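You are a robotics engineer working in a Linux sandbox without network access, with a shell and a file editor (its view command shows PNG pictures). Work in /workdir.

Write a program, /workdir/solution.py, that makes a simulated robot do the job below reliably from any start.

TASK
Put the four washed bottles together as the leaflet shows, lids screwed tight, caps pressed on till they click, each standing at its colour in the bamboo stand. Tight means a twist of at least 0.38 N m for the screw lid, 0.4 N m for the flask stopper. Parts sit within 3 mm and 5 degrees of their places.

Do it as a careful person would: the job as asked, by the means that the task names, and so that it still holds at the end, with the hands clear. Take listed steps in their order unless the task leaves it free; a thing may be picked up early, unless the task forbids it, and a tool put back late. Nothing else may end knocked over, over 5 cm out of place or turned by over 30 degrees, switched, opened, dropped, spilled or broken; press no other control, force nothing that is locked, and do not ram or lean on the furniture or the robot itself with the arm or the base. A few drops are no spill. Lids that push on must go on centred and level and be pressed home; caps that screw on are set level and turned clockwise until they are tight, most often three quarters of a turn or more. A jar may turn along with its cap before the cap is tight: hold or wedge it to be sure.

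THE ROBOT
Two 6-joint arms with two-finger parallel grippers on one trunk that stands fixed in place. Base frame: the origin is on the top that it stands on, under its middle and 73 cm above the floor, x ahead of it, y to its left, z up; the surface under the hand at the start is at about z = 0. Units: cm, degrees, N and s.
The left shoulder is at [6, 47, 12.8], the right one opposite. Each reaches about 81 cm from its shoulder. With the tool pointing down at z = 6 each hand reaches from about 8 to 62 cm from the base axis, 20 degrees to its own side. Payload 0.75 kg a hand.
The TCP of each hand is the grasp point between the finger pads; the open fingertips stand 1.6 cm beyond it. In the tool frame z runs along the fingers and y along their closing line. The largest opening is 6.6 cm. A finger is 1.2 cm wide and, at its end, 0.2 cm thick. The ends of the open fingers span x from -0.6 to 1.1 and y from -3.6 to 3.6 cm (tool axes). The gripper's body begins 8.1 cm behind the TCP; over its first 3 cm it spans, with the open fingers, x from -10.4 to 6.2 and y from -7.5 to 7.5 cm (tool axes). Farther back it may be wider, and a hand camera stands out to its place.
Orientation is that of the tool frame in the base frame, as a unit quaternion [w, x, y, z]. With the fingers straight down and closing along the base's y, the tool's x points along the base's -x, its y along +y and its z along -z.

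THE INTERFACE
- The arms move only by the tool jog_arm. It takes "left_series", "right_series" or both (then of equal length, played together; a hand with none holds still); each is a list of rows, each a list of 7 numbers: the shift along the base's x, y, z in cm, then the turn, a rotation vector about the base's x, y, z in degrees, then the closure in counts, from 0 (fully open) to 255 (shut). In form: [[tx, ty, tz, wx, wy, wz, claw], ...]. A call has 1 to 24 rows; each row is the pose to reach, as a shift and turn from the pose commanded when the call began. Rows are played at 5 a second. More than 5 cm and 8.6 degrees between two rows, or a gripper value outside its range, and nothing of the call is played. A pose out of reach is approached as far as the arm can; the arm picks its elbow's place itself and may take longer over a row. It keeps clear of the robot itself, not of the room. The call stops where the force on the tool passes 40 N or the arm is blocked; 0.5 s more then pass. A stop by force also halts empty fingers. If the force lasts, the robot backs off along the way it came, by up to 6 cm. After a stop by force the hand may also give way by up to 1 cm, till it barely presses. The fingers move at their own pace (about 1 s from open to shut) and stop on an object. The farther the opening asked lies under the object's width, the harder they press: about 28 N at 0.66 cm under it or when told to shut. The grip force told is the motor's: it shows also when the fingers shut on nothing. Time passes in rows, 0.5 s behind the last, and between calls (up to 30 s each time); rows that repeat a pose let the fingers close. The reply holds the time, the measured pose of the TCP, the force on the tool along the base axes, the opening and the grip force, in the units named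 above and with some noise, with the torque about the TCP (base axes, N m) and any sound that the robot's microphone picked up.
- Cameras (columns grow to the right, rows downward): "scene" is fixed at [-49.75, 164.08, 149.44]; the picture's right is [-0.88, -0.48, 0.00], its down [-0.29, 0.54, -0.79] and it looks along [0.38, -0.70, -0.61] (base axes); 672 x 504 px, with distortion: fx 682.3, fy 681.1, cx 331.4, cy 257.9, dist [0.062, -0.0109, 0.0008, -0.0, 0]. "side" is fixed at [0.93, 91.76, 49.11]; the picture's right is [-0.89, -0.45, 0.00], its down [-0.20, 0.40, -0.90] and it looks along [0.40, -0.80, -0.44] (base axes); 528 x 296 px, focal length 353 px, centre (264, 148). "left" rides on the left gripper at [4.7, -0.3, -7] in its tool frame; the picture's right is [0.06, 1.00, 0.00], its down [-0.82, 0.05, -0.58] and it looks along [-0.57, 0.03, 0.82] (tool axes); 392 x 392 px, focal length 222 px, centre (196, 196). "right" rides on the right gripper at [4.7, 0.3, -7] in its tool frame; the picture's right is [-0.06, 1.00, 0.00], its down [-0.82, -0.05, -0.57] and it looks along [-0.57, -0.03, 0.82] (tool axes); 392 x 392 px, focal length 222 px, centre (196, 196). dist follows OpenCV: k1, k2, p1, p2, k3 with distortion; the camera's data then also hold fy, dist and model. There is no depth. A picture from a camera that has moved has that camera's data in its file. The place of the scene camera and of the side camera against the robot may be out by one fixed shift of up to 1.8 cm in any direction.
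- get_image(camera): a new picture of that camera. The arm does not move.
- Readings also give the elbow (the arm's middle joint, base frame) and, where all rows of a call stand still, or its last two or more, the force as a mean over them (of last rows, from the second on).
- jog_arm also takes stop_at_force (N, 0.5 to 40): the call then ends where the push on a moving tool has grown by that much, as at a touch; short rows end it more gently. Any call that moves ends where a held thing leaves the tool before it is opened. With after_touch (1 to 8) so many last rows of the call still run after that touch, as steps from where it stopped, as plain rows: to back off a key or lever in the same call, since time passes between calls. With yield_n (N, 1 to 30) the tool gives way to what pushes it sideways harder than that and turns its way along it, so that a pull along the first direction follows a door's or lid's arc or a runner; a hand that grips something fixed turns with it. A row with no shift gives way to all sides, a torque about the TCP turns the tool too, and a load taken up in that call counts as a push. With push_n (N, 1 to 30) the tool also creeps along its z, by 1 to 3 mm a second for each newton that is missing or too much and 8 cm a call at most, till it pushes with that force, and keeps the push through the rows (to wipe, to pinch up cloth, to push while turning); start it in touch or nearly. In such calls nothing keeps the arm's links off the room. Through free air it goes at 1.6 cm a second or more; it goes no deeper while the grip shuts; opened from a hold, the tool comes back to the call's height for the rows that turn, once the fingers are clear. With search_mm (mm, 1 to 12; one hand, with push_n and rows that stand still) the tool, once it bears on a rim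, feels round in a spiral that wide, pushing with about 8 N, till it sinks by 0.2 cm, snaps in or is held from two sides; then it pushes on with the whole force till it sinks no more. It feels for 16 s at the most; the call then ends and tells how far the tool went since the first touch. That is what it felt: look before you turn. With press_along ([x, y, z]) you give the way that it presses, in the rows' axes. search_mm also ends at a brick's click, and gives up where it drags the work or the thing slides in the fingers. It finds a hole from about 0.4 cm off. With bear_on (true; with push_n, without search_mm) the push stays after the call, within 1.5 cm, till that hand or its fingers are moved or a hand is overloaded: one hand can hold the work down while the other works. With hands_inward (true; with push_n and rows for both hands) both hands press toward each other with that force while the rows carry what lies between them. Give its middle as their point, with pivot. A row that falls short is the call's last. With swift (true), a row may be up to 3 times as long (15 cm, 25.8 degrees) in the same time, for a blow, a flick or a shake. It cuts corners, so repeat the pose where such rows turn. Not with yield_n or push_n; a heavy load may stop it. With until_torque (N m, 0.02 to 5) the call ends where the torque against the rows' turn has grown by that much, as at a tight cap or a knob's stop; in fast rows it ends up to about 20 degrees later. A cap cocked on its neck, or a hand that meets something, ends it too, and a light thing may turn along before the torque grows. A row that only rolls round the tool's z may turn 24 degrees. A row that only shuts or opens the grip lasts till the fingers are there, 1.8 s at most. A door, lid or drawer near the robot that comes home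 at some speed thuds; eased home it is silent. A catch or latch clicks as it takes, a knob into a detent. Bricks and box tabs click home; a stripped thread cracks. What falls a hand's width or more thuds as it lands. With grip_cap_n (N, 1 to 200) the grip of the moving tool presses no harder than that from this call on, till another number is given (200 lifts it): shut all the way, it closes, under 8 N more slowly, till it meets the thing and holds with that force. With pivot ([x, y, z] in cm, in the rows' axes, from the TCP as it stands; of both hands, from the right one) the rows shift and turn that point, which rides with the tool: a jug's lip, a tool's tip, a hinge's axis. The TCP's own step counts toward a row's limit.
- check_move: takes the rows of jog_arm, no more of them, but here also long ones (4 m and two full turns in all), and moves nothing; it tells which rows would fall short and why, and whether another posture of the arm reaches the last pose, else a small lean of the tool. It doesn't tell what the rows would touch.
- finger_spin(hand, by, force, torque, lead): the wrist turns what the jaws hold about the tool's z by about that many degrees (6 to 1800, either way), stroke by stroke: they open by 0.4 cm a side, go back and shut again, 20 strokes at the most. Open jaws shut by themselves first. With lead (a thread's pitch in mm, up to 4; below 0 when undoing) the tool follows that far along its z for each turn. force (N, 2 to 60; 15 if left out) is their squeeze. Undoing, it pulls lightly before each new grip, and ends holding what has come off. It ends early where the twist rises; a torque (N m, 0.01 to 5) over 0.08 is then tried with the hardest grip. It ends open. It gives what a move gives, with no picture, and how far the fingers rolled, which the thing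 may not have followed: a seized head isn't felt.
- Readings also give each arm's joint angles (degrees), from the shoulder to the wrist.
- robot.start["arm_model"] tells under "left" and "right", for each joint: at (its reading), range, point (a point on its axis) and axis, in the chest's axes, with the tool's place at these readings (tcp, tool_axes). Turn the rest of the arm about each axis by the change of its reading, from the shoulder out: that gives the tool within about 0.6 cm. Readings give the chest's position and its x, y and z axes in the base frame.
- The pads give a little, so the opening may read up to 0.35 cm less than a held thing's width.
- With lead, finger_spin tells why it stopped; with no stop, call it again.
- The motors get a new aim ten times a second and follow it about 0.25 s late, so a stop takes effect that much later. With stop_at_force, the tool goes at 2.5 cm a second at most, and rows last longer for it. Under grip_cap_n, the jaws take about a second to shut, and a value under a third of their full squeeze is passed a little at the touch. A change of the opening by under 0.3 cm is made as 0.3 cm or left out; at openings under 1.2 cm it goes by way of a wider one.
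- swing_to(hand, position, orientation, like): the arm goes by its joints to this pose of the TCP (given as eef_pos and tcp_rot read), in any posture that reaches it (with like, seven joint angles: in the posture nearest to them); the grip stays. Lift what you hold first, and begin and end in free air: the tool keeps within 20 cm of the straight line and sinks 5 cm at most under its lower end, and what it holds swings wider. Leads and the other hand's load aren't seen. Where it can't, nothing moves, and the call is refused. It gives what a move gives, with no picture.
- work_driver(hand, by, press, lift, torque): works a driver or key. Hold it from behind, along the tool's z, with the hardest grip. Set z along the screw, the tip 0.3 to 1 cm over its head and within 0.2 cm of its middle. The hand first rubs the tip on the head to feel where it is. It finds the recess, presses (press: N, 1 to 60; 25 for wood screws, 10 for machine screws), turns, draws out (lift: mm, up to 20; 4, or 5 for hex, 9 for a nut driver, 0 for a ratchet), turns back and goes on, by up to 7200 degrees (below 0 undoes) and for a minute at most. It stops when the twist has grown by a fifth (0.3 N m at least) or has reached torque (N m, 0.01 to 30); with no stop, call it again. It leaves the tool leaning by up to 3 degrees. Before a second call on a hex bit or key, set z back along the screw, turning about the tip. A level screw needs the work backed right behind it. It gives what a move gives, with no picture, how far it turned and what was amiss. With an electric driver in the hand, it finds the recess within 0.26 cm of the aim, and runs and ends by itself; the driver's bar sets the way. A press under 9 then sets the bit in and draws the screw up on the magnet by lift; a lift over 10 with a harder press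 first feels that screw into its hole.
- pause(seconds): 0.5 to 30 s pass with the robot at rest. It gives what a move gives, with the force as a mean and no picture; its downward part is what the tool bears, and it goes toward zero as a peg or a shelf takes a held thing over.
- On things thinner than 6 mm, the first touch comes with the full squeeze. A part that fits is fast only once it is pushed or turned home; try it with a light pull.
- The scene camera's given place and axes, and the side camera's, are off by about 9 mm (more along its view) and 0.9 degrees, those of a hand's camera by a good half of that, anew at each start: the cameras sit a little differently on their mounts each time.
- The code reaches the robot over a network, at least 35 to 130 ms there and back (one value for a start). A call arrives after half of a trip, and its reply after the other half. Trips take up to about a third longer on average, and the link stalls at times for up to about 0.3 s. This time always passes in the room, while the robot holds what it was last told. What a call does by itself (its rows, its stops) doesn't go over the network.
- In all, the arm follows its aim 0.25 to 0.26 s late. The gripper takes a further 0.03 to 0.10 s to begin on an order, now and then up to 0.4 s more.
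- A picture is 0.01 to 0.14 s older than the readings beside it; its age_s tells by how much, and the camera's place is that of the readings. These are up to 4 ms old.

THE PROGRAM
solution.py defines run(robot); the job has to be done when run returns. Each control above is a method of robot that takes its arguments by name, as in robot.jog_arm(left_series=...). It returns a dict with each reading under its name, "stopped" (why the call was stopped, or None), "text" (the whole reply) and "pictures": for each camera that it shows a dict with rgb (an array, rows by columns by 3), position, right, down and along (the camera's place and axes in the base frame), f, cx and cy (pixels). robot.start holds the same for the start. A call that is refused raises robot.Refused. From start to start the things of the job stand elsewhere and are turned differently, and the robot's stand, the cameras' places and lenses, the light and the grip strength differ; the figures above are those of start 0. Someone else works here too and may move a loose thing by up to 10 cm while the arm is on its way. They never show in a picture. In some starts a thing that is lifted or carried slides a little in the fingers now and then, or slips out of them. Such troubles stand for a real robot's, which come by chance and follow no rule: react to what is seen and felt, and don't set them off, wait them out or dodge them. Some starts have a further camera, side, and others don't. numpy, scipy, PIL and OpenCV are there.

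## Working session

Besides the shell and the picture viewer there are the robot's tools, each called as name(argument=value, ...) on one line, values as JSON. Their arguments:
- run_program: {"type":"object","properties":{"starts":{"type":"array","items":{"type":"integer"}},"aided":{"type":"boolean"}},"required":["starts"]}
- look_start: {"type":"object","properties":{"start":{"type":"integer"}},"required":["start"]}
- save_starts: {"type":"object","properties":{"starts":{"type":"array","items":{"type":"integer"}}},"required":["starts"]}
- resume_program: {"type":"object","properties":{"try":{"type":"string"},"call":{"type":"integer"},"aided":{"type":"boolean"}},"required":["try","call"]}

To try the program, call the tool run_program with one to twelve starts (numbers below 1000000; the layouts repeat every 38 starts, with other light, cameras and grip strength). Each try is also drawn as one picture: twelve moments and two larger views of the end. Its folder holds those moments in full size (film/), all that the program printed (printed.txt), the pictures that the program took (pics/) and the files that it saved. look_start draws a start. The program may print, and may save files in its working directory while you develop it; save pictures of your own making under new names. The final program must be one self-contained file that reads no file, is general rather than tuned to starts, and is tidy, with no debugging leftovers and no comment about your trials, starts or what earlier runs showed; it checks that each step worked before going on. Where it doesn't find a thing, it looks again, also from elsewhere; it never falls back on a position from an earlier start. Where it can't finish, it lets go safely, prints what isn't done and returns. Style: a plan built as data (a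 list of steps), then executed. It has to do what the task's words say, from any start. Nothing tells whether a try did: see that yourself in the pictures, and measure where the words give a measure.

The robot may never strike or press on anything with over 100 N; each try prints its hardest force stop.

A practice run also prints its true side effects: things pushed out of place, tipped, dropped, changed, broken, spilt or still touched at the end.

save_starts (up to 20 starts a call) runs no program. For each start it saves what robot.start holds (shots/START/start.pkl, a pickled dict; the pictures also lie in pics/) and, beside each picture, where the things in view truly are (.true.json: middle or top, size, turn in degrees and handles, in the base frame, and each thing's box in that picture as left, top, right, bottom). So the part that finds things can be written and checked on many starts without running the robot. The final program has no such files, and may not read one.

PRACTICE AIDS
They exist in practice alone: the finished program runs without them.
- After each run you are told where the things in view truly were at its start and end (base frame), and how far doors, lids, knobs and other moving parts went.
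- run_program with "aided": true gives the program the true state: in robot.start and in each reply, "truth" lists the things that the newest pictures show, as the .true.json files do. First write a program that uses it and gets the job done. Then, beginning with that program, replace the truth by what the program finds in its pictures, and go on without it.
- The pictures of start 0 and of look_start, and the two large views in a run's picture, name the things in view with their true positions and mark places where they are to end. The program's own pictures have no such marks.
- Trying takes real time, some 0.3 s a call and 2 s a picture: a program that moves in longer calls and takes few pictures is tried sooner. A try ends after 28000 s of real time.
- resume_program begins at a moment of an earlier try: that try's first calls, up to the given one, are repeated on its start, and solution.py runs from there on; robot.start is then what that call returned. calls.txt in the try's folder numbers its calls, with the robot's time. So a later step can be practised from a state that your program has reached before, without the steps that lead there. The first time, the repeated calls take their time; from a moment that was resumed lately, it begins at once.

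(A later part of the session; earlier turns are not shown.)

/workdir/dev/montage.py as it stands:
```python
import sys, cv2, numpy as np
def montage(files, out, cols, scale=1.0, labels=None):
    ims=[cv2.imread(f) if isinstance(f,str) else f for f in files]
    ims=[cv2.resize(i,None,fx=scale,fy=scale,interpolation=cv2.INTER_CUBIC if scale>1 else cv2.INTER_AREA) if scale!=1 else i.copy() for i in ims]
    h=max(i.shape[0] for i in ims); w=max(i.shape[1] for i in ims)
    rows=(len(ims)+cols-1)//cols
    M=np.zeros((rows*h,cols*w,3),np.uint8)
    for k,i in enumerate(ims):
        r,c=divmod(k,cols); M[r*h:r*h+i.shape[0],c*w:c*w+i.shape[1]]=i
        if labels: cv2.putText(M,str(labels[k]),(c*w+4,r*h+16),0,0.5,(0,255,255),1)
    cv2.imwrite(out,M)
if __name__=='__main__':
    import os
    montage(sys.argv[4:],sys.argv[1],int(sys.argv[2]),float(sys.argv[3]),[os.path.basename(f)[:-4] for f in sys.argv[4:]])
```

View /workdir/view/a.png

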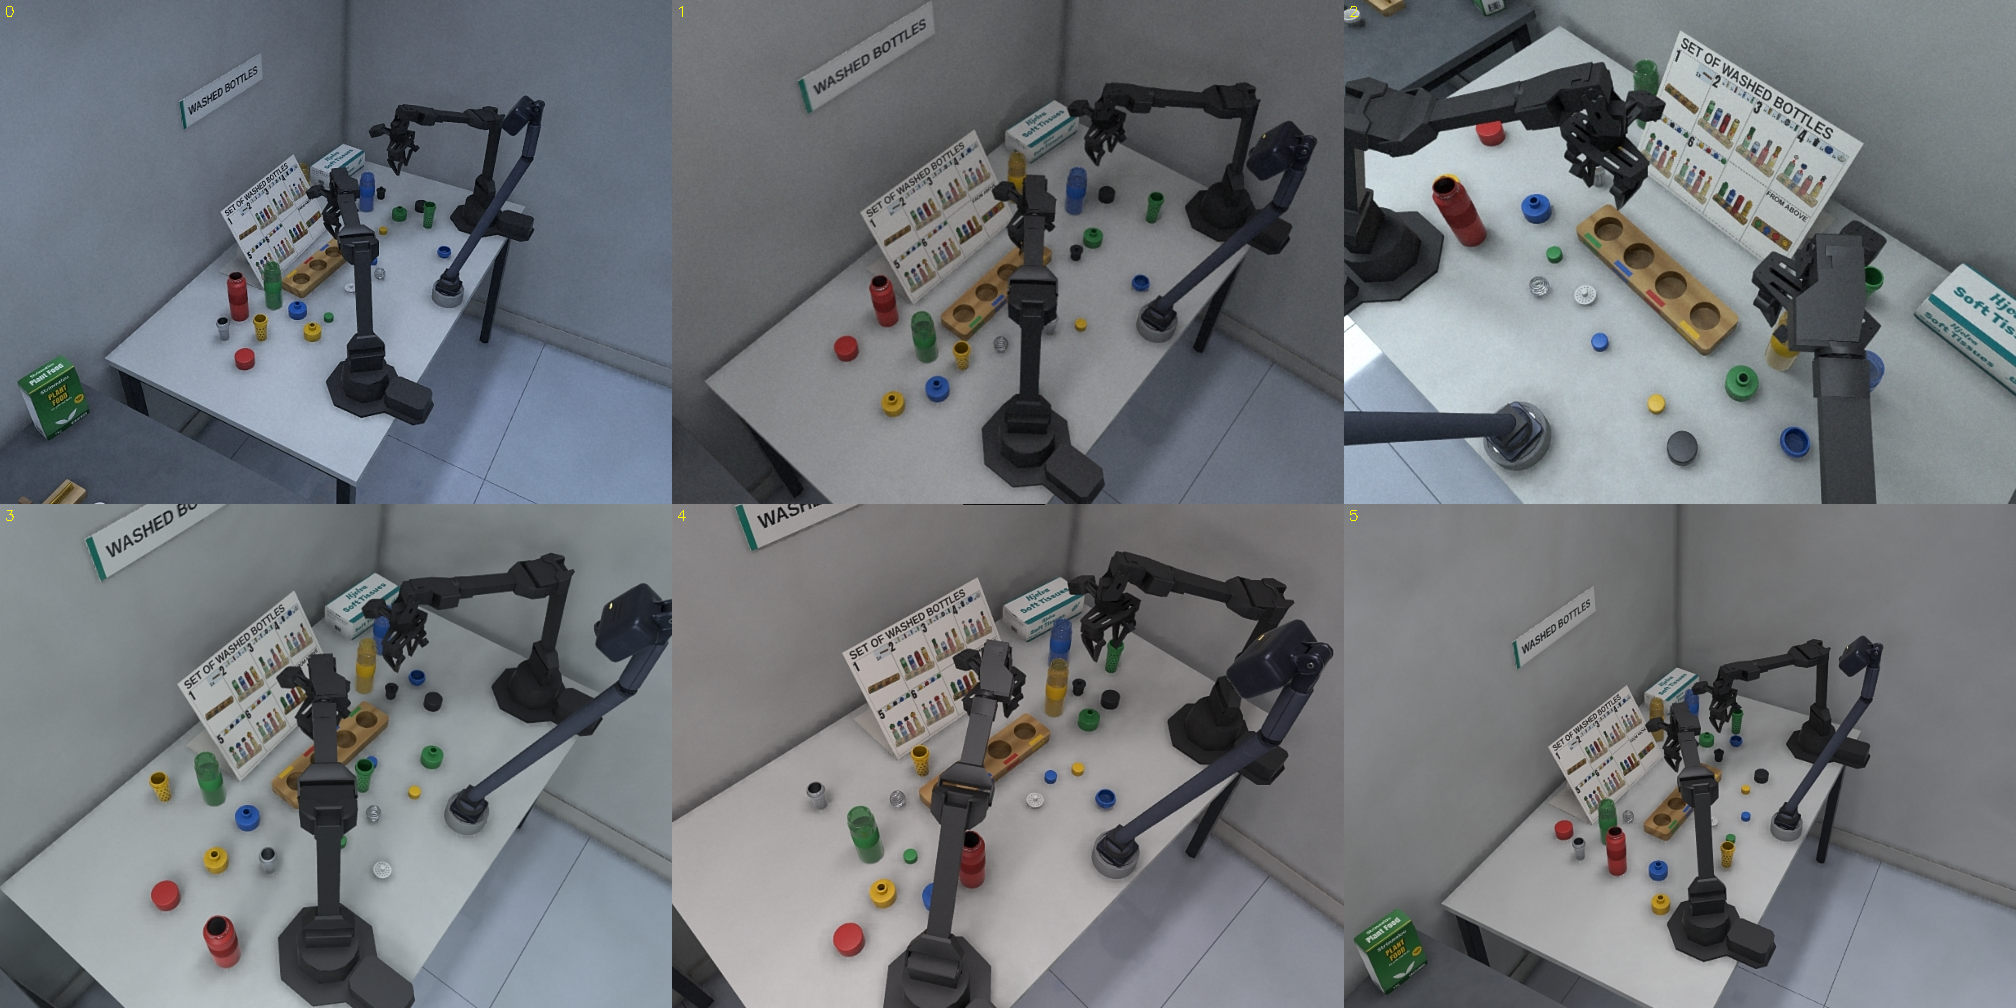

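View /workdir/view/b.png

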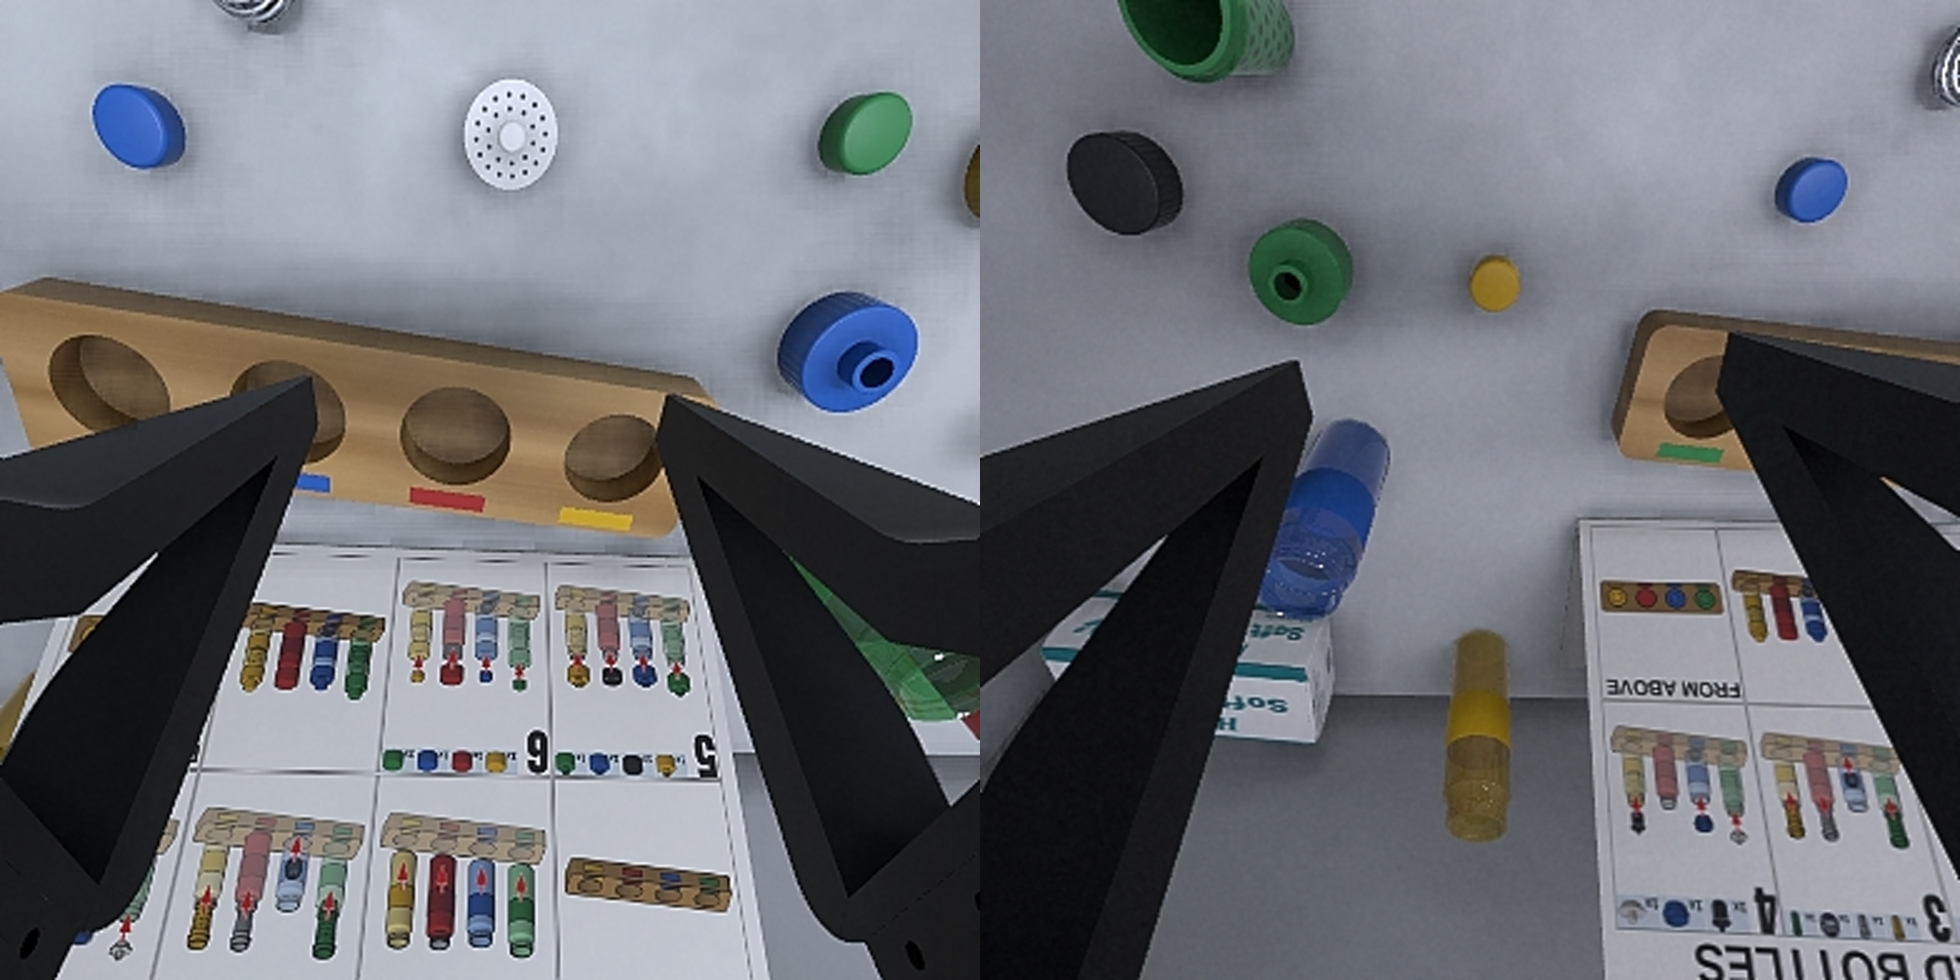

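View /workdir/view/c.png

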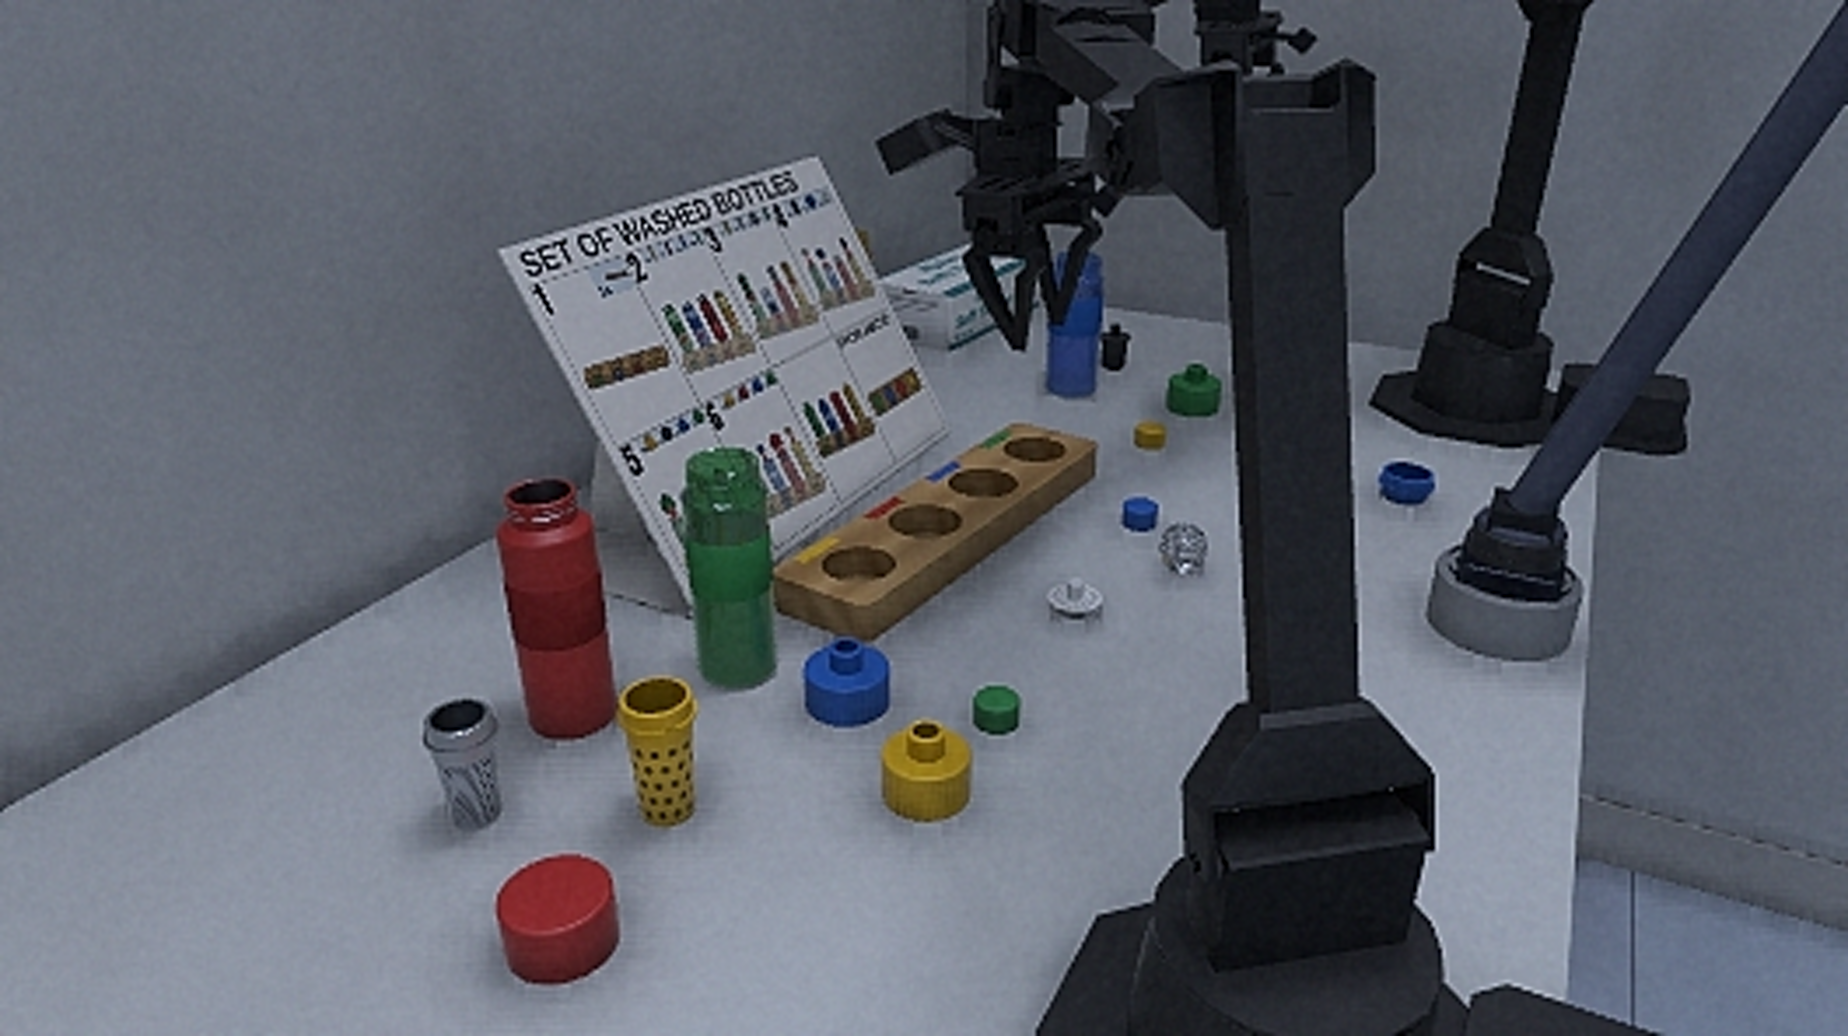

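```bash
cd /workdir; python3 - <<'E'
import json,collections,numpy as np,pickle
D=collections.defaultdict(list)
for s in range(38):
    d=pickle.load(open(f'shots/{s}/start.pkl','rb'))
    seen={}
    for c in d['pictures']:
        for t in json.load(open(f'shots/{s}/pics/000_{c}.true.json'))['things']:
            seen[(t['name'],tuple(t['centre']))]=t
    for t in seen.values(): D[(t['name'],tuple(t['size']))].append((s,*t['centre'],t['yaw'],t['tilt']))
    print(s,len(seen),list(d['pictures']),d['pictures']['scene']['position'],round(d['pictures']['scene']['f']),d['left_eef_pos'],d['right_eef_pos'],d['chest position'],d['arm_model']['left']['point'][0], d['pictures']['left']['f'])
for k,v in sorted(D.items()):
    v=np.array(v); print(k,len(v),'x',v[:,1].min(),v[:,1].max(),'y',v[:,2].min(),v[:,2].max(),'z',v[:,3].min(),v[:,3].max(),'tilt',v[:,5].max())
print([ (int(a[0]),a[1],a[2],a[4]) for k,v in D.items() if 'stand' in k[0] for a in v])
E
```

```text
0 16 ['scene', 'right', 'left', 'side'] [-49.75 164.08 149.44] 682 [33.77, 10.73, 22.2] [28.56, -21.01, 30.01] [-0.01, -0.01, 12.81] [6.0, 47.0, -4.8] 222.3
1 16 ['scene', 'right', 'left', 'side'] [-34.62 101.9  151.65] 682 [33.0, 12.89, 22.17] [35.34, -22.42, 24.94] [0.01, -0.02, 12.81] [6.0, 47.0, -4.8] 222.3
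2 16 ['scene', 'right', 'left', 'side'] [ -0.45 -31.82  94.21] 545 [34.08, 9.79, 25.97] [32.26, -26.67, 29.28] [-0.02, -0.02, 12.79] [6.0, 47.0, -4.8] 222.3
3 16 ['scene', 'right', 'left', 'side'] [-17.72  81.89 125.67] 591 [32.79, 13.39, 22.26] [31.8, -15.56, 22.3] [0.01, -0.0, 12.78] [6.0, 47.0, -4.8] 222.3
4 16 ['scene', 'right', 'left', 'side'] [-26.82  66.14 121.5 ] 598 [35.27, 3.82, 21.92] [27.41, -22.48, 31.72] [0.0, -0.01, 12.8] [6.0, 47.0, -4.8] 222.3
5 16 ['scene', 'right', 'left', 'side'] [-41.74 153.93 157.95] 682 [34.36, 8.69, 22.09] [31.38, -16.44, 22.18] [0.0, 0.01, 12.81] [6.0, 47.0, -4.8] 222.3
6 16 ['scene', 'right', 'left', 'side'] [-14.5   75.6   67.07] 543 [34.07, 9.77, 22.1] [33.33, -11.91, 22.11] [-0.0, -0.01, 12.81] [6.0, 47.0, -4.8] 222.3
7 16 ['scene', 'right', 'left', 'side'] [ 1.53 59.99 93.63] 486 [39.63, 47.04, 24.6] [37.03, -40.69, 25.01] [0.01, -0.02, 12.8] [6.0, 47.0, -4.8] 222.3
8 16 ['scene', 'right', 'left', 'side'] [47.72 99.91 70.38] 478 [37.14, 19.38, 22.14] [33.43, -11.63, 22.11] [-0.01, -0.01, 12.8] [6.0, 47.0, -4.8] 222.3
9 16 ['scene', 'right', 'left', 'side'] [ 53.02 104.8  110.07] 666 [32.64, 13.84, 22.23] [31.98, -15.16, 22.2] [-0.01, -0.0, 12.8] [6.0, 47.0, -4.8] 222.3
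10 16 ['scene', 'right', 'left', 'side'] [-63.65 124.66 102.31] 682 [33.61, 11.18, 22.09] [36.6, -20.24, 22.21] [0.01, -0.02, 12.8] [6.0, 47.0, -4.8] 222.3
11 16 ['scene', 'right', 'left', 'side'] [ -3.78 -45.39  77.58] 531 [37.1, 19.34, 22.27] [32.54, -14.0, 22.3] [-0.0, 0.01, 12.79] [6.0, 47.0, -4.8] 222.3
12 16 ['scene', 'right', 'left', 'side'] [-9.39 55.41 99.47] 463 [34.99, 5.84, 22.03] [36.22, -20.97, 22.21] [0.02, 0.0, 12.8] [6.0, 47.0, -4.8] 222.3
13 16 ['scene', 'right', 'left', 'side'] [ -5.55 -50.51  92.23] 560 [32.78, 13.57, 27.06] [39.67, -47.1, 26.72] [0.01, 0.0, 12.8] [6.0, 47.0, -4.8] 222.3
14 16 ['scene', 'right', 'left', 'side'] [-19.92  67.14  79.27] 522 [29.03, 0.04, 21.98] [35.82, -45.16, 27.16] [-0.01, -0.0, 12.81] [6.0, 47.0, -4.8] 222.3
15 16 ['scene', 'right', 'left', 'side'] [ 62.09 -60.75  91.22] 454 [28.96, 2.15, 22.05] [27.68, -22.14, 31.61] [0.01, 0.01, 12.79] [6.0, 47.0, -4.8] 222.3
16 16 ['scene', 'right', 'left', 'side'] [-55.36 122.46 106.07] 682 [35.25, 4.01, 22.06] [30.34, -18.35, 29.15] [-0.01, 0.02, 12.79] [6.0, 47.0, -4.8] 222.3
17 16 ['scene', 'right', 'left', 'side'] [-20.01  67.76 119.82] 615 [34.99, 5.53, 22.05] [30.59, -17.81, 25.54] [-0.01, 0.0, 12.78] [6.0, 47.0, -4.8] 222.3
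18 16 ['scene', 'right', 'left', 'side'] [  9.52 -59.34  95.7 ] 486 [39.66, 47.03, 28.29] [29.3, -29.93, 28.68] [-0.0, 0.01, 12.79] [6.0, 47.0, -4.8] 222.3
19 16 ['scene', 'right', 'left', 'side'] [-27.76 116.97 144.4 ] 682 [32.42, 14.33, 24.85] [31.59, -16.08, 22.39] [0.0, 0.01, 12.8] [6.0, 47.0, -4.8] 222.3
20 16 ['scene', 'right', 'left', 'side'] [-1.18 67.3  93.47] 458 [34.6, 7.71, 22.08] [42.17, -31.74, 22.26] [-0.0, 0.01, 12.78] [6.0, 47.0, -4.8] 222.3
21 16 ['scene', 'right', 'left', 'side'] [  3.63 -38.3   95.92] 528 [32.69, 13.76, 25.02] [33.24, -12.29, 25.94] [-0.01, 0.01, 12.81] [6.0, 47.0, -4.8] 222.3
22 16 ['scene', 'right', 'left', 'side'] [  4.48 -66.82  98.03] 424 [39.62, 46.93, 24.09] [34.52, -40.68, 24.53] [-0.0, 0.0, 12.79] [6.0, 47.0, -4.8] 222.3
23 16 ['scene', 'right', 'left', 'side'] [ 62.02 115.45 147.2 ] 682 [28.94, 2.7, 26.24] [29.78, -29.44, 35.28] [-0.02, -0.01, 12.79] [6.0, 47.0, -4.8] 222.3
24 16 ['scene', 'right', 'left', 'side'] [18.03 85.6  77.48] 465 [35.5, 22.21, 24.64] [34.23, -9.05, 22.06] [0.0, 0.0, 12.81] [6.0, 47.0, -4.8] 222.3
25 16 ['scene', 'right', 'left', 'side'] [-39.66  85.72 105.32] 682 [28.97, 1.74, 22.04] [29.35, -29.9, 34.35] [-0.01, -0.0, 12.79] [6.0, 47.0, -4.8] 222.3
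26 16 ['scene', 'right', 'left', 'side'] [-56.14  86.77 146.85] 682 [34.69, 7.03, 24.33] [33.75, -24.71, 25.95] [-0.0, 0.0, 12.8] [6.0, 47.0, -4.8] 222.3
27 16 ['scene', 'right', 'left', 'side'] [  6.12 -72.41  98.51] 453 [29.06, 0.02, 22.09] [31.89, -45.2, 27.78] [0.01, -0.0, 12.8] [6.0, 47.0, -4.8] 222.3
28 16 ['scene', 'right', 'left', 'side'] [-23.88 -43.56 126.63] 682 [34.38, 8.55, 22.05] [31.72, -15.84, 22.21] [-0.0, -0.01, 12.78] [6.0, 47.0, -4.8] 222.3
29 16 ['scene', 'right', 'left', 'side'] [-28.69 -46.19  83.24] 682 [34.14, 9.47, 25.13] [31.18, -16.87, 27.99] [0.01, -0.01, 12.8] [6.0, 47.0, -4.8] 222.3
30 16 ['scene', 'right', 'left', 'side'] [ 4.71 99.55 67.99] 516 [31.87, 15.47, 22.28] [33.1, -12.56, 22.13] [-0.01, -0.02, 12.78] [6.0, 47.0, -4.8] 222.3
31 16 ['scene', 'right', 'left', 'side'] [-27.82  62.27 118.09] 668 [34.7, 7.13, 22.04] [27.8, -22.02, 30.54] [-0.0, -0.0, 12.81] [6.0, 47.0, -4.8] 222.3
32 16 ['scene', 'right', 'left', 'side'] [-50.74 115.43 139.98] 682 [32.47, 14.18, 22.23] [31.72, -15.88, 27.45] [-0.0, -0.0, 12.78] [6.0, 47.0, -4.8] 222.3
33 16 ['scene', 'right', 'left', 'side'] [13.26 84.66 83.43] 440 [30.99, 17.24, 27.9] [39.69, -46.99, 27.35] [0.02, 0.0, 12.8] [6.0, 47.0, -4.8] 222.3
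34 16 ['scene', 'right', 'left', 'side'] [ -3.26  77.9  117.74] 595 [34.95, 5.83, 22.06] [39.62, -46.98, 21.9] [-0.0, -0.01, 12.81] [6.0, 47.0, -4.8] 222.3
35 16 ['scene', 'right', 'left', 'side'] [-16.17 -45.57 101.07] 663 [29.04, 0.23, 22.03] [38.99, -27.47, 24.55] [0.01, 0.01, 12.81] [6.0, 47.0, -4.8] 222.3
36 16 ['scene', 'right', 'left', 'side'] [ -6.17 -61.24 126.15] 572 [34.25, 9.29, 25.26] [37.85, -25.71, 22.27] [-0.01, -0.0, 12.81] [6.0, 47.0, -4.8] 222.3
37 16 ['scene', 'right', 'left', 'side'] [-15.26  48.6   88.96] 495 [39.68, 47.06, 27.67] [31.57, -39.43, 28.2] [0.0, -0.0, 12.78] [6.0, 47.0, -4.8] 222.3
('bamboo bottle stand', (37.0, 9.4, 3.4)) 38 x 30.8 43.9 y -16.5 17.2 z 1.7 1.7 tilt 0.0
('carbon filter', (3.8, 3.8, 5.2)) 38 x 6.1 52.9 y -62.1 12.9 z 2.6 2.6 tilt 0.0
('filter bottle', (5.4, 5.4, 17.0)) 38 x 30.5 69.4 y -44.5 -4.7 z 8.5 8.5 tilt 0.0
('filter holder', (4.5, 4.5, 8.2)) 38 x 7.8 70.5 y 4.7 60.7 z 4.1 4.1 tilt 0.0
('flask stopper', (5.0, 5.0, 2.9)) 1 x 10.0 10.0 y -19.5 -19.5 z 1.5 1.5 tilt 0.0
('fruit basket', (4.7, 4.7, 9.7)) 38 x 2.2 59.9 y -53.6 12.6 z 4.9 4.9 tilt 0.0
('infuser bottle', (5.6, 5.6, 16.0)) 38 x 34.8 67.8 y 13.9 50.2 z 8.0 8.0 tilt 0.0
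('mixer bottle', (5.8, 5.8, 15.0)) 38 x 33.2 65.8 y -56.4 -17.6 z 7.5 7.5 tilt 0.0
('pip sieve', (4.2, 4.2, 2.5)) 38 x 5.2 48.1 y -28.4 39.3 z 1.3 1.3 tilt 0.0
('screw lid', (5.6, 5.6, 4.6)) 38 x 13.1 43.9 y -46.0 -9.6 z 2.3 2.3 tilt 0.0
('screw lid', (5.8, 5.8, 4.4)) 38 x 3.8 46.0 y 9.2 52.6 z 2.2 2.2 tilt 0.0
('spout cap', (3.1, 3.1, 1.9)) 76 x 13.0 38.4 y -29.2 38.3 z 1.0 1.0 tilt 0.0
('strainer', (4.9, 4.9, 2.6)) 38 x 9.5 64.6 y -66.7 -8.8 z 1.3 1.3 tilt 0.0
('tea basket', (4.1, 4.1, 7.2)) 38 x 7.9 66.0 y 3.1 60.7 z 3.6 3.6 tilt 0.0
('tea flask', (5.8, 5.8, 16.5)) 38 x 19.0 67.4 y 15.4 67.3 z 8.3 8.3 tilt 0.0
('wire mixing ball', (3.8, 3.8, 3.6)) 37 x 1.9 49.9 y -9.1 50.7 z 1.8 1.8 tilt 0.0
[(0, 42.9, 5.3, 83.0), (1, 39.6, 17.2, -91.0), (2, 37.2, 3.9, -94.0), (3, 36.9, 5.4, 86.0), (4, 38.5, 2.8, -91.0), (5, 35.0, 4.2, -94.0), (6, 42.8, 15.3, -95.0), (7, 37.3, -16.5, -96.0), (8, 42.3, 15.6, -97.0), (9, 41.2, 11.0, -97.0), (10, 39.5, 15.0, -90.0), (11, 43.3, 11.1, 80.0), (12, 42.1, 3.0, -98.0), (13, 43.9, 13.6, -95.0), (14, 30.8, 2.5, -89.0), (15, 39.5, -5.0, -90.0), (16, 37.7, 6.5, -86.0), (17, 40.5, 5.8, -88.0), (18, 37.7, -6.9, -87.0), (19, 39.1, 13.5, 90.0), (20, 43.6, 6.8, -90.0), (21, 39.5, 15.0, -90.0), (22, 36.2, -11.0, -91.0), (23, 39.9, 0.9, -94.0), (24, 37.4, 15.1, -94.0), (25, 37.1, -3.0, -91.0), (26, 38.3, 4.7, -90.0), (27, 42.2, -13.1, -90.0), (28, 37.6, 12.1, -96.0), (29, 35.3, 10.2, -91.0), (30, 39.5, 15.0, -90.0), (31, 35.4, 4.3, -100.0), (32, 42.2, 8.4, -82.0), (33, 38.5, 12.7, -91.0), (34, 37.6, -1.3, -90.0), (35, 38.0, 6.2, -89.0), (36, 38.2, 5.7, -89.0), (37, 39.4, -4.8, -85.0)]
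```

```bash
cd /workdir; python3 - <<'E'
import sys; sys.path.insert(0,'/workdir/dev')
from montage import *
for n,r in zip('abc',(range(6,15),range(15,24),range(24,33))):
    montage([f'/workdir/shots/{i}/pics/000_scene.png' for i in r],f'/workdir/view/{n}.png',3,1.0,list(r))
E
```

```text
(no output)
```

View /workdir/view/a.png

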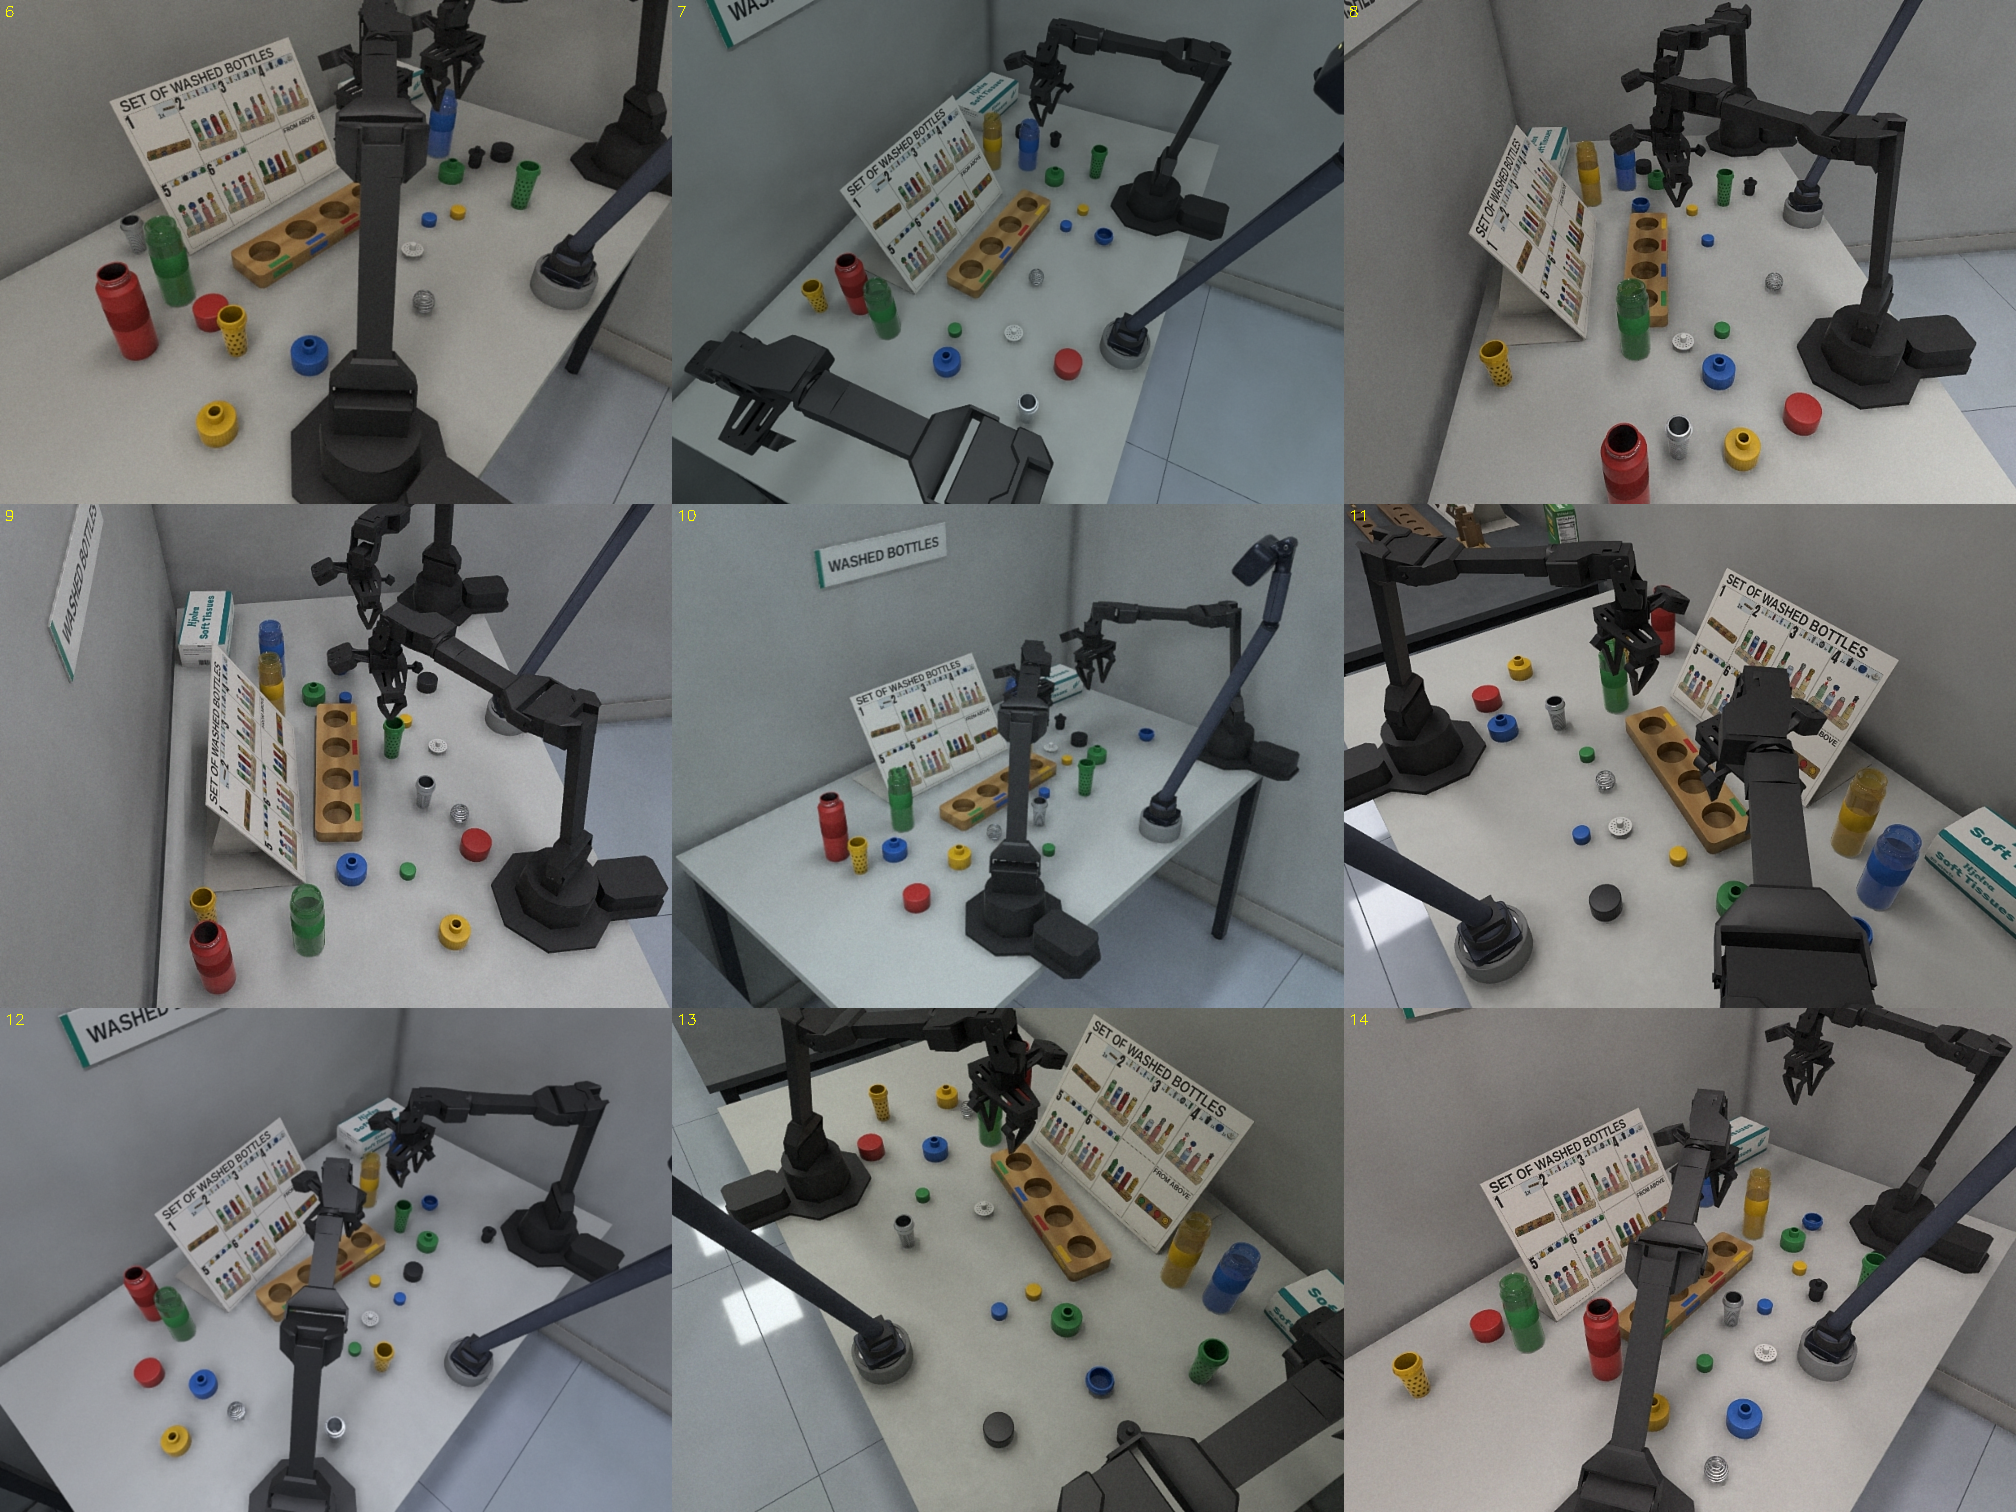

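View /workdir/view/b.png

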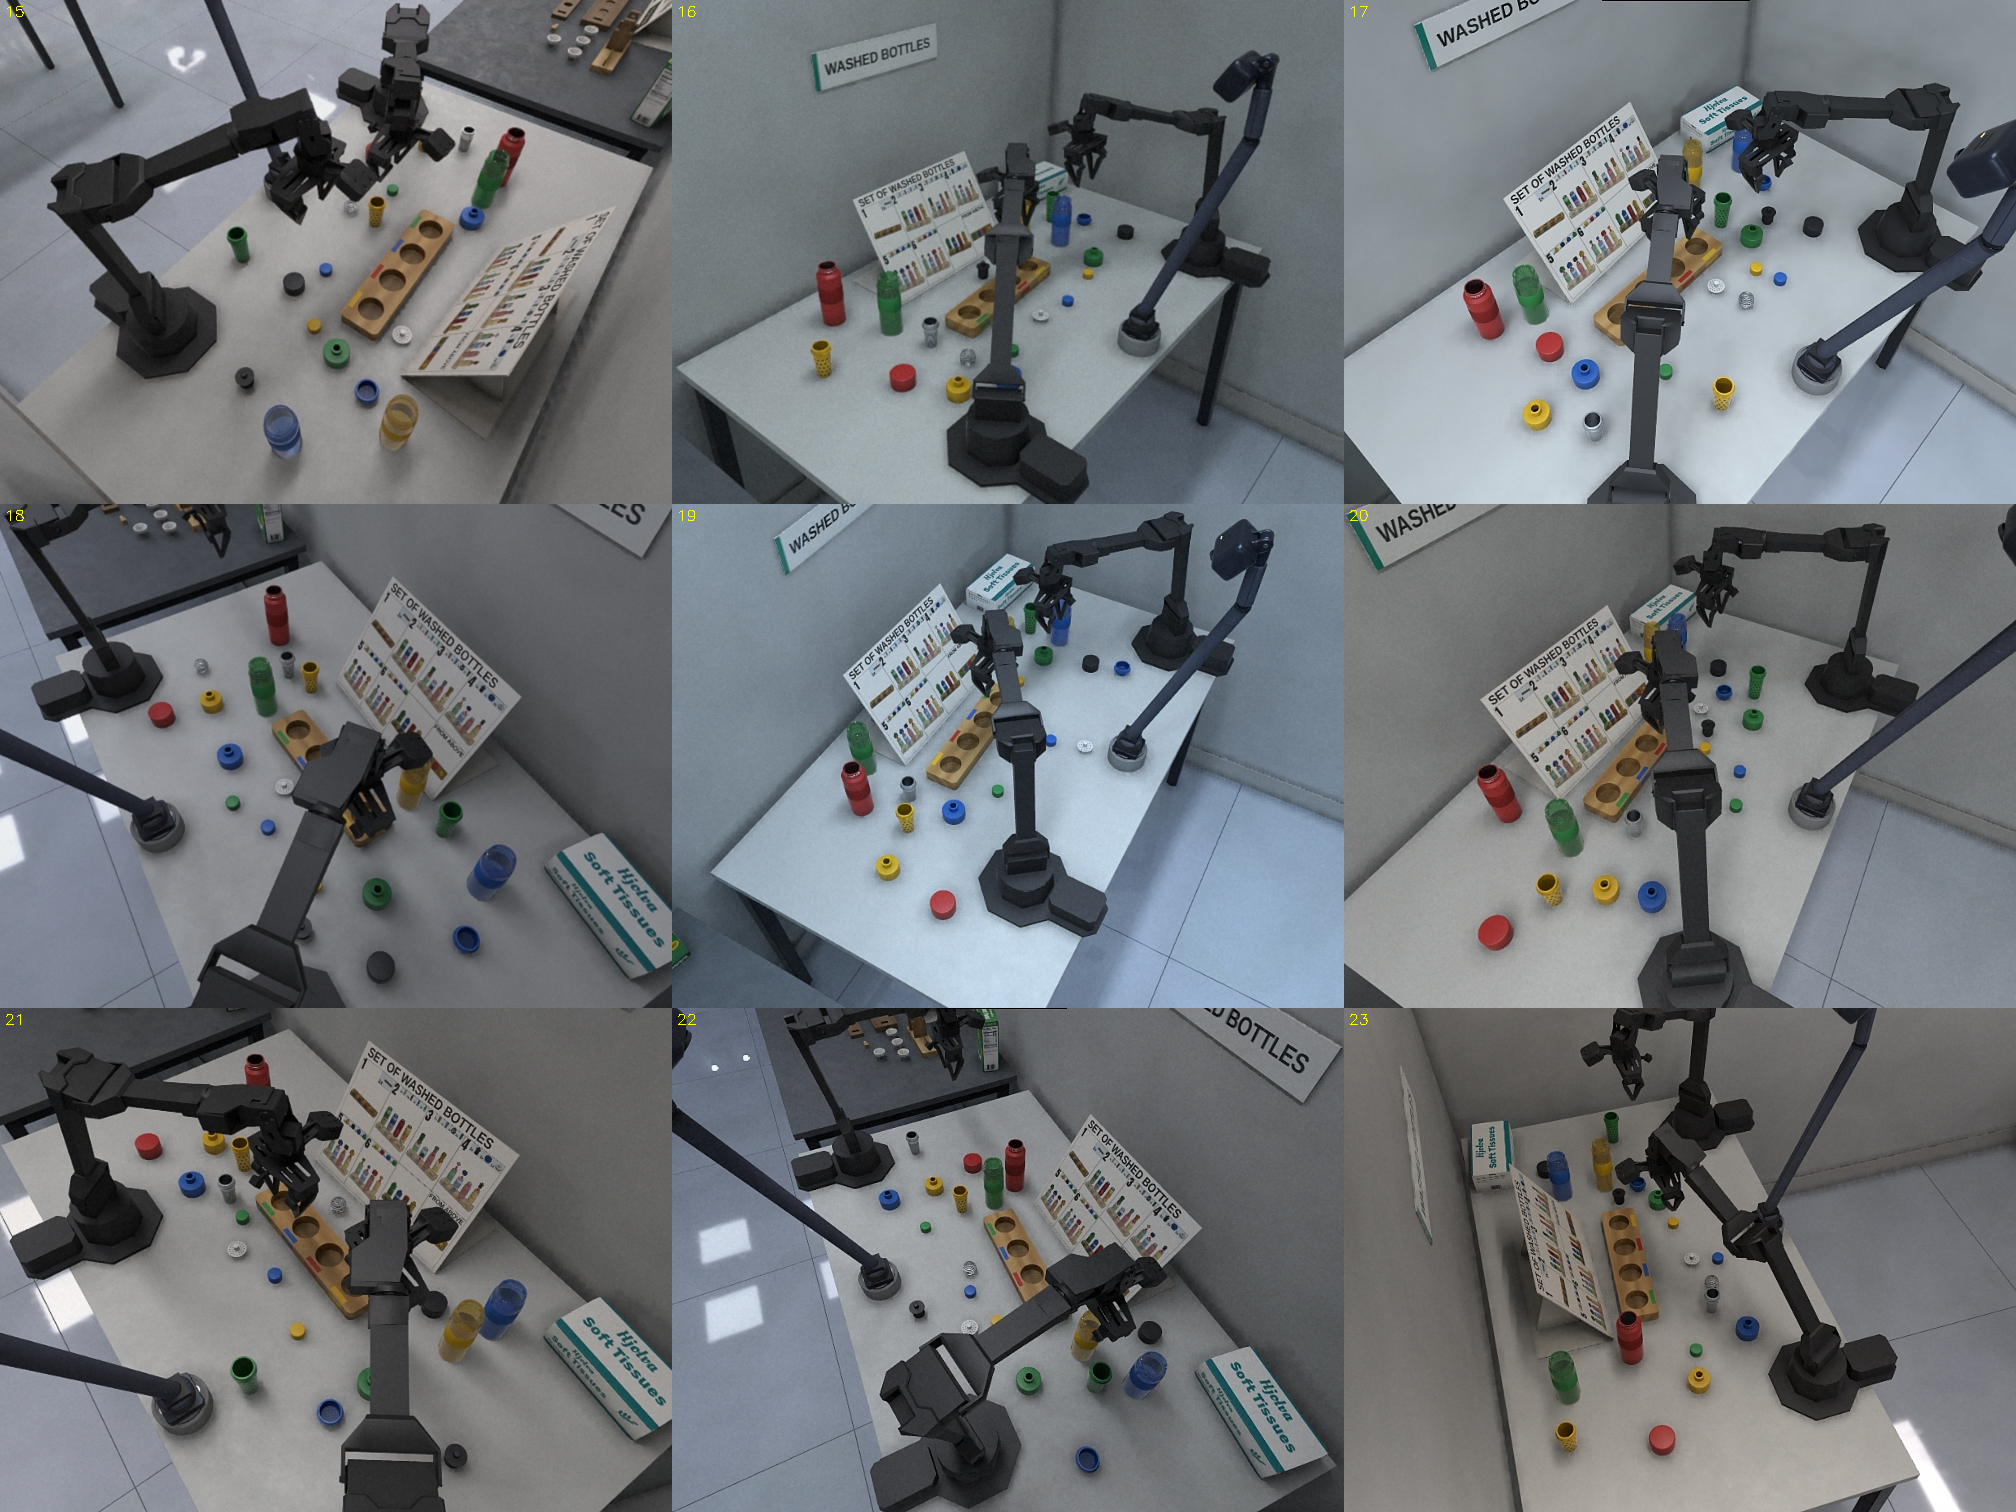

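look_start(start=2)

```text
t: 0.0
left_eef_pos: [34.08, 9.79, 25.97]
left_tcp_rot: [-0.003, 0.001, 1.0, 0.005]
left_contact_force: [0.3, -0.1, 0.2]
left_torque: [0.0, -0.03, 0.01]
left_gripper_width: 6.6
left_finger_force: 0.0
left_joint angles: [53.0, 25.0, 0.0, 48.5, 0.0, 107.2, 52.8]
left_elbow: [16.92, 32.6, 37.5]
right_eef_pos: [32.26, -26.67, 29.28]
right_tcp_rot: [-0.004, -0.001, 1.0, -0.004]
right_contact_force: [-0.5, -0.5, -0.5]
right_torque: [-0.01, 0.01, 0.0]
right_gripper_width: 6.6
right_finger_force: 0.1
right_joint angles: [37.8, -3.6, 0.0, 81.8, 0.0, 102.4, 37.6]
right_elbow: [9.21, -44.52, 43.09]
chest position: [-0.02, -0.02, 12.79]
chest axes: [[1.0, -0.0002, 0.0], [0.0002, 1.0, 0.0], [0.0, 0.0, 1.0]]
pictures: runs/003_start2/pics/000_scene.png, runs/003_start2/pics/000_right.png, runs/003_start2/pics/000_left.png, runs/003_start2/pics/000_side.png
```

View /workdir/runs/003_start2/pics/000_scene.png

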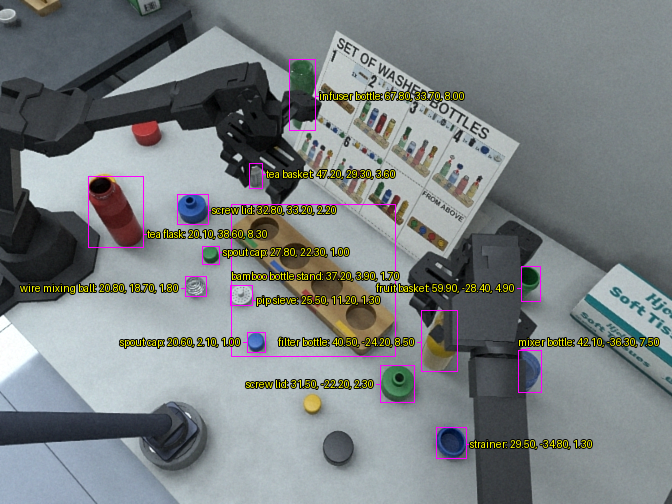

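```bash
cd /workdir; python3 - <<'E'
import pickle
for s in range(0,38,3):
    d=pickle.load(open(f'shots/{s}/start.pkl','rb'))
    p=d['pictures']['side']; print(s,p['position'],p['along'],p['f'],p['rgb'].shape, d['pictures']['scene']['rgb'].shape,d['pictures']['left']['rgb'].shape)
E
```

```text
0 [ 0.93 91.76 49.11] [ 0.4031 -0.7998 -0.4448] 353.3 (296, 528, 3) (504, 672, 3) (392, 392, 3)
3 [-37.36 119.05  70.67] [ 0.4752 -0.7737 -0.4189] 406.6 (296, 528, 3) (504, 672, 3) (392, 392, 3)
6 [ 45.32 140.4   42.13] [-0.032  -0.9703 -0.2397] 406.6 (296, 528, 3) (504, 672, 3) (392, 392, 3)
9 [ 2.88 96.24 51.46] [ 0.4067 -0.7969 -0.4468] 349.1 (296, 528, 3) (504, 672, 3) (392, 392, 3)
12 [ 39.45 103.03  46.36] [-0.1154 -0.9115 -0.3949] 359.8 (296, 528, 3) (504, 672, 3) (392, 392, 3)
15 [-37.31 -62.    55.47] [ 0.6922  0.5391 -0.4799] 392.9 (296, 528, 3) (504, 672, 3) (392, 392, 3)
18 [25.13 87.81 50.53] [ 0.0985 -0.8686 -0.4856] 401.9 (296, 528, 3) (504, 672, 3) (392, 392, 3)
21 [-61.64 150.81  67.75] [ 0.5545 -0.7604 -0.3381] 406.6 (296, 528, 3) (504, 672, 3) (392, 392, 3)
24 [ 10.28 137.18  47.28] [ 0.2015 -0.939  -0.2788] 406.6 (296, 528, 3) (504, 672, 3) (392, 392, 3)
27 [37.01 86.42 44.83] [-0.0791 -0.9307 -0.3571] 399.3 (296, 528, 3) (504, 672, 3) (392, 392, 3)
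30 [ 54.42 145.21  56.47] [-0.1031 -0.9363 -0.3358] 406.6 (296, 528, 3) (504, 672, 3) (392, 392, 3)
33 [ 62.12 129.98  72.71] [-0.2399 -0.8321 -0.5001] 406.6 (296, 528, 3) (504, 672, 3) (392, 392, 3)
36 [ 4.09 99.4  35.24] [ 0.4046 -0.8653 -0.2959] 406.6 (296, 528, 3) (504, 672, 3) (392, 392, 3)
```

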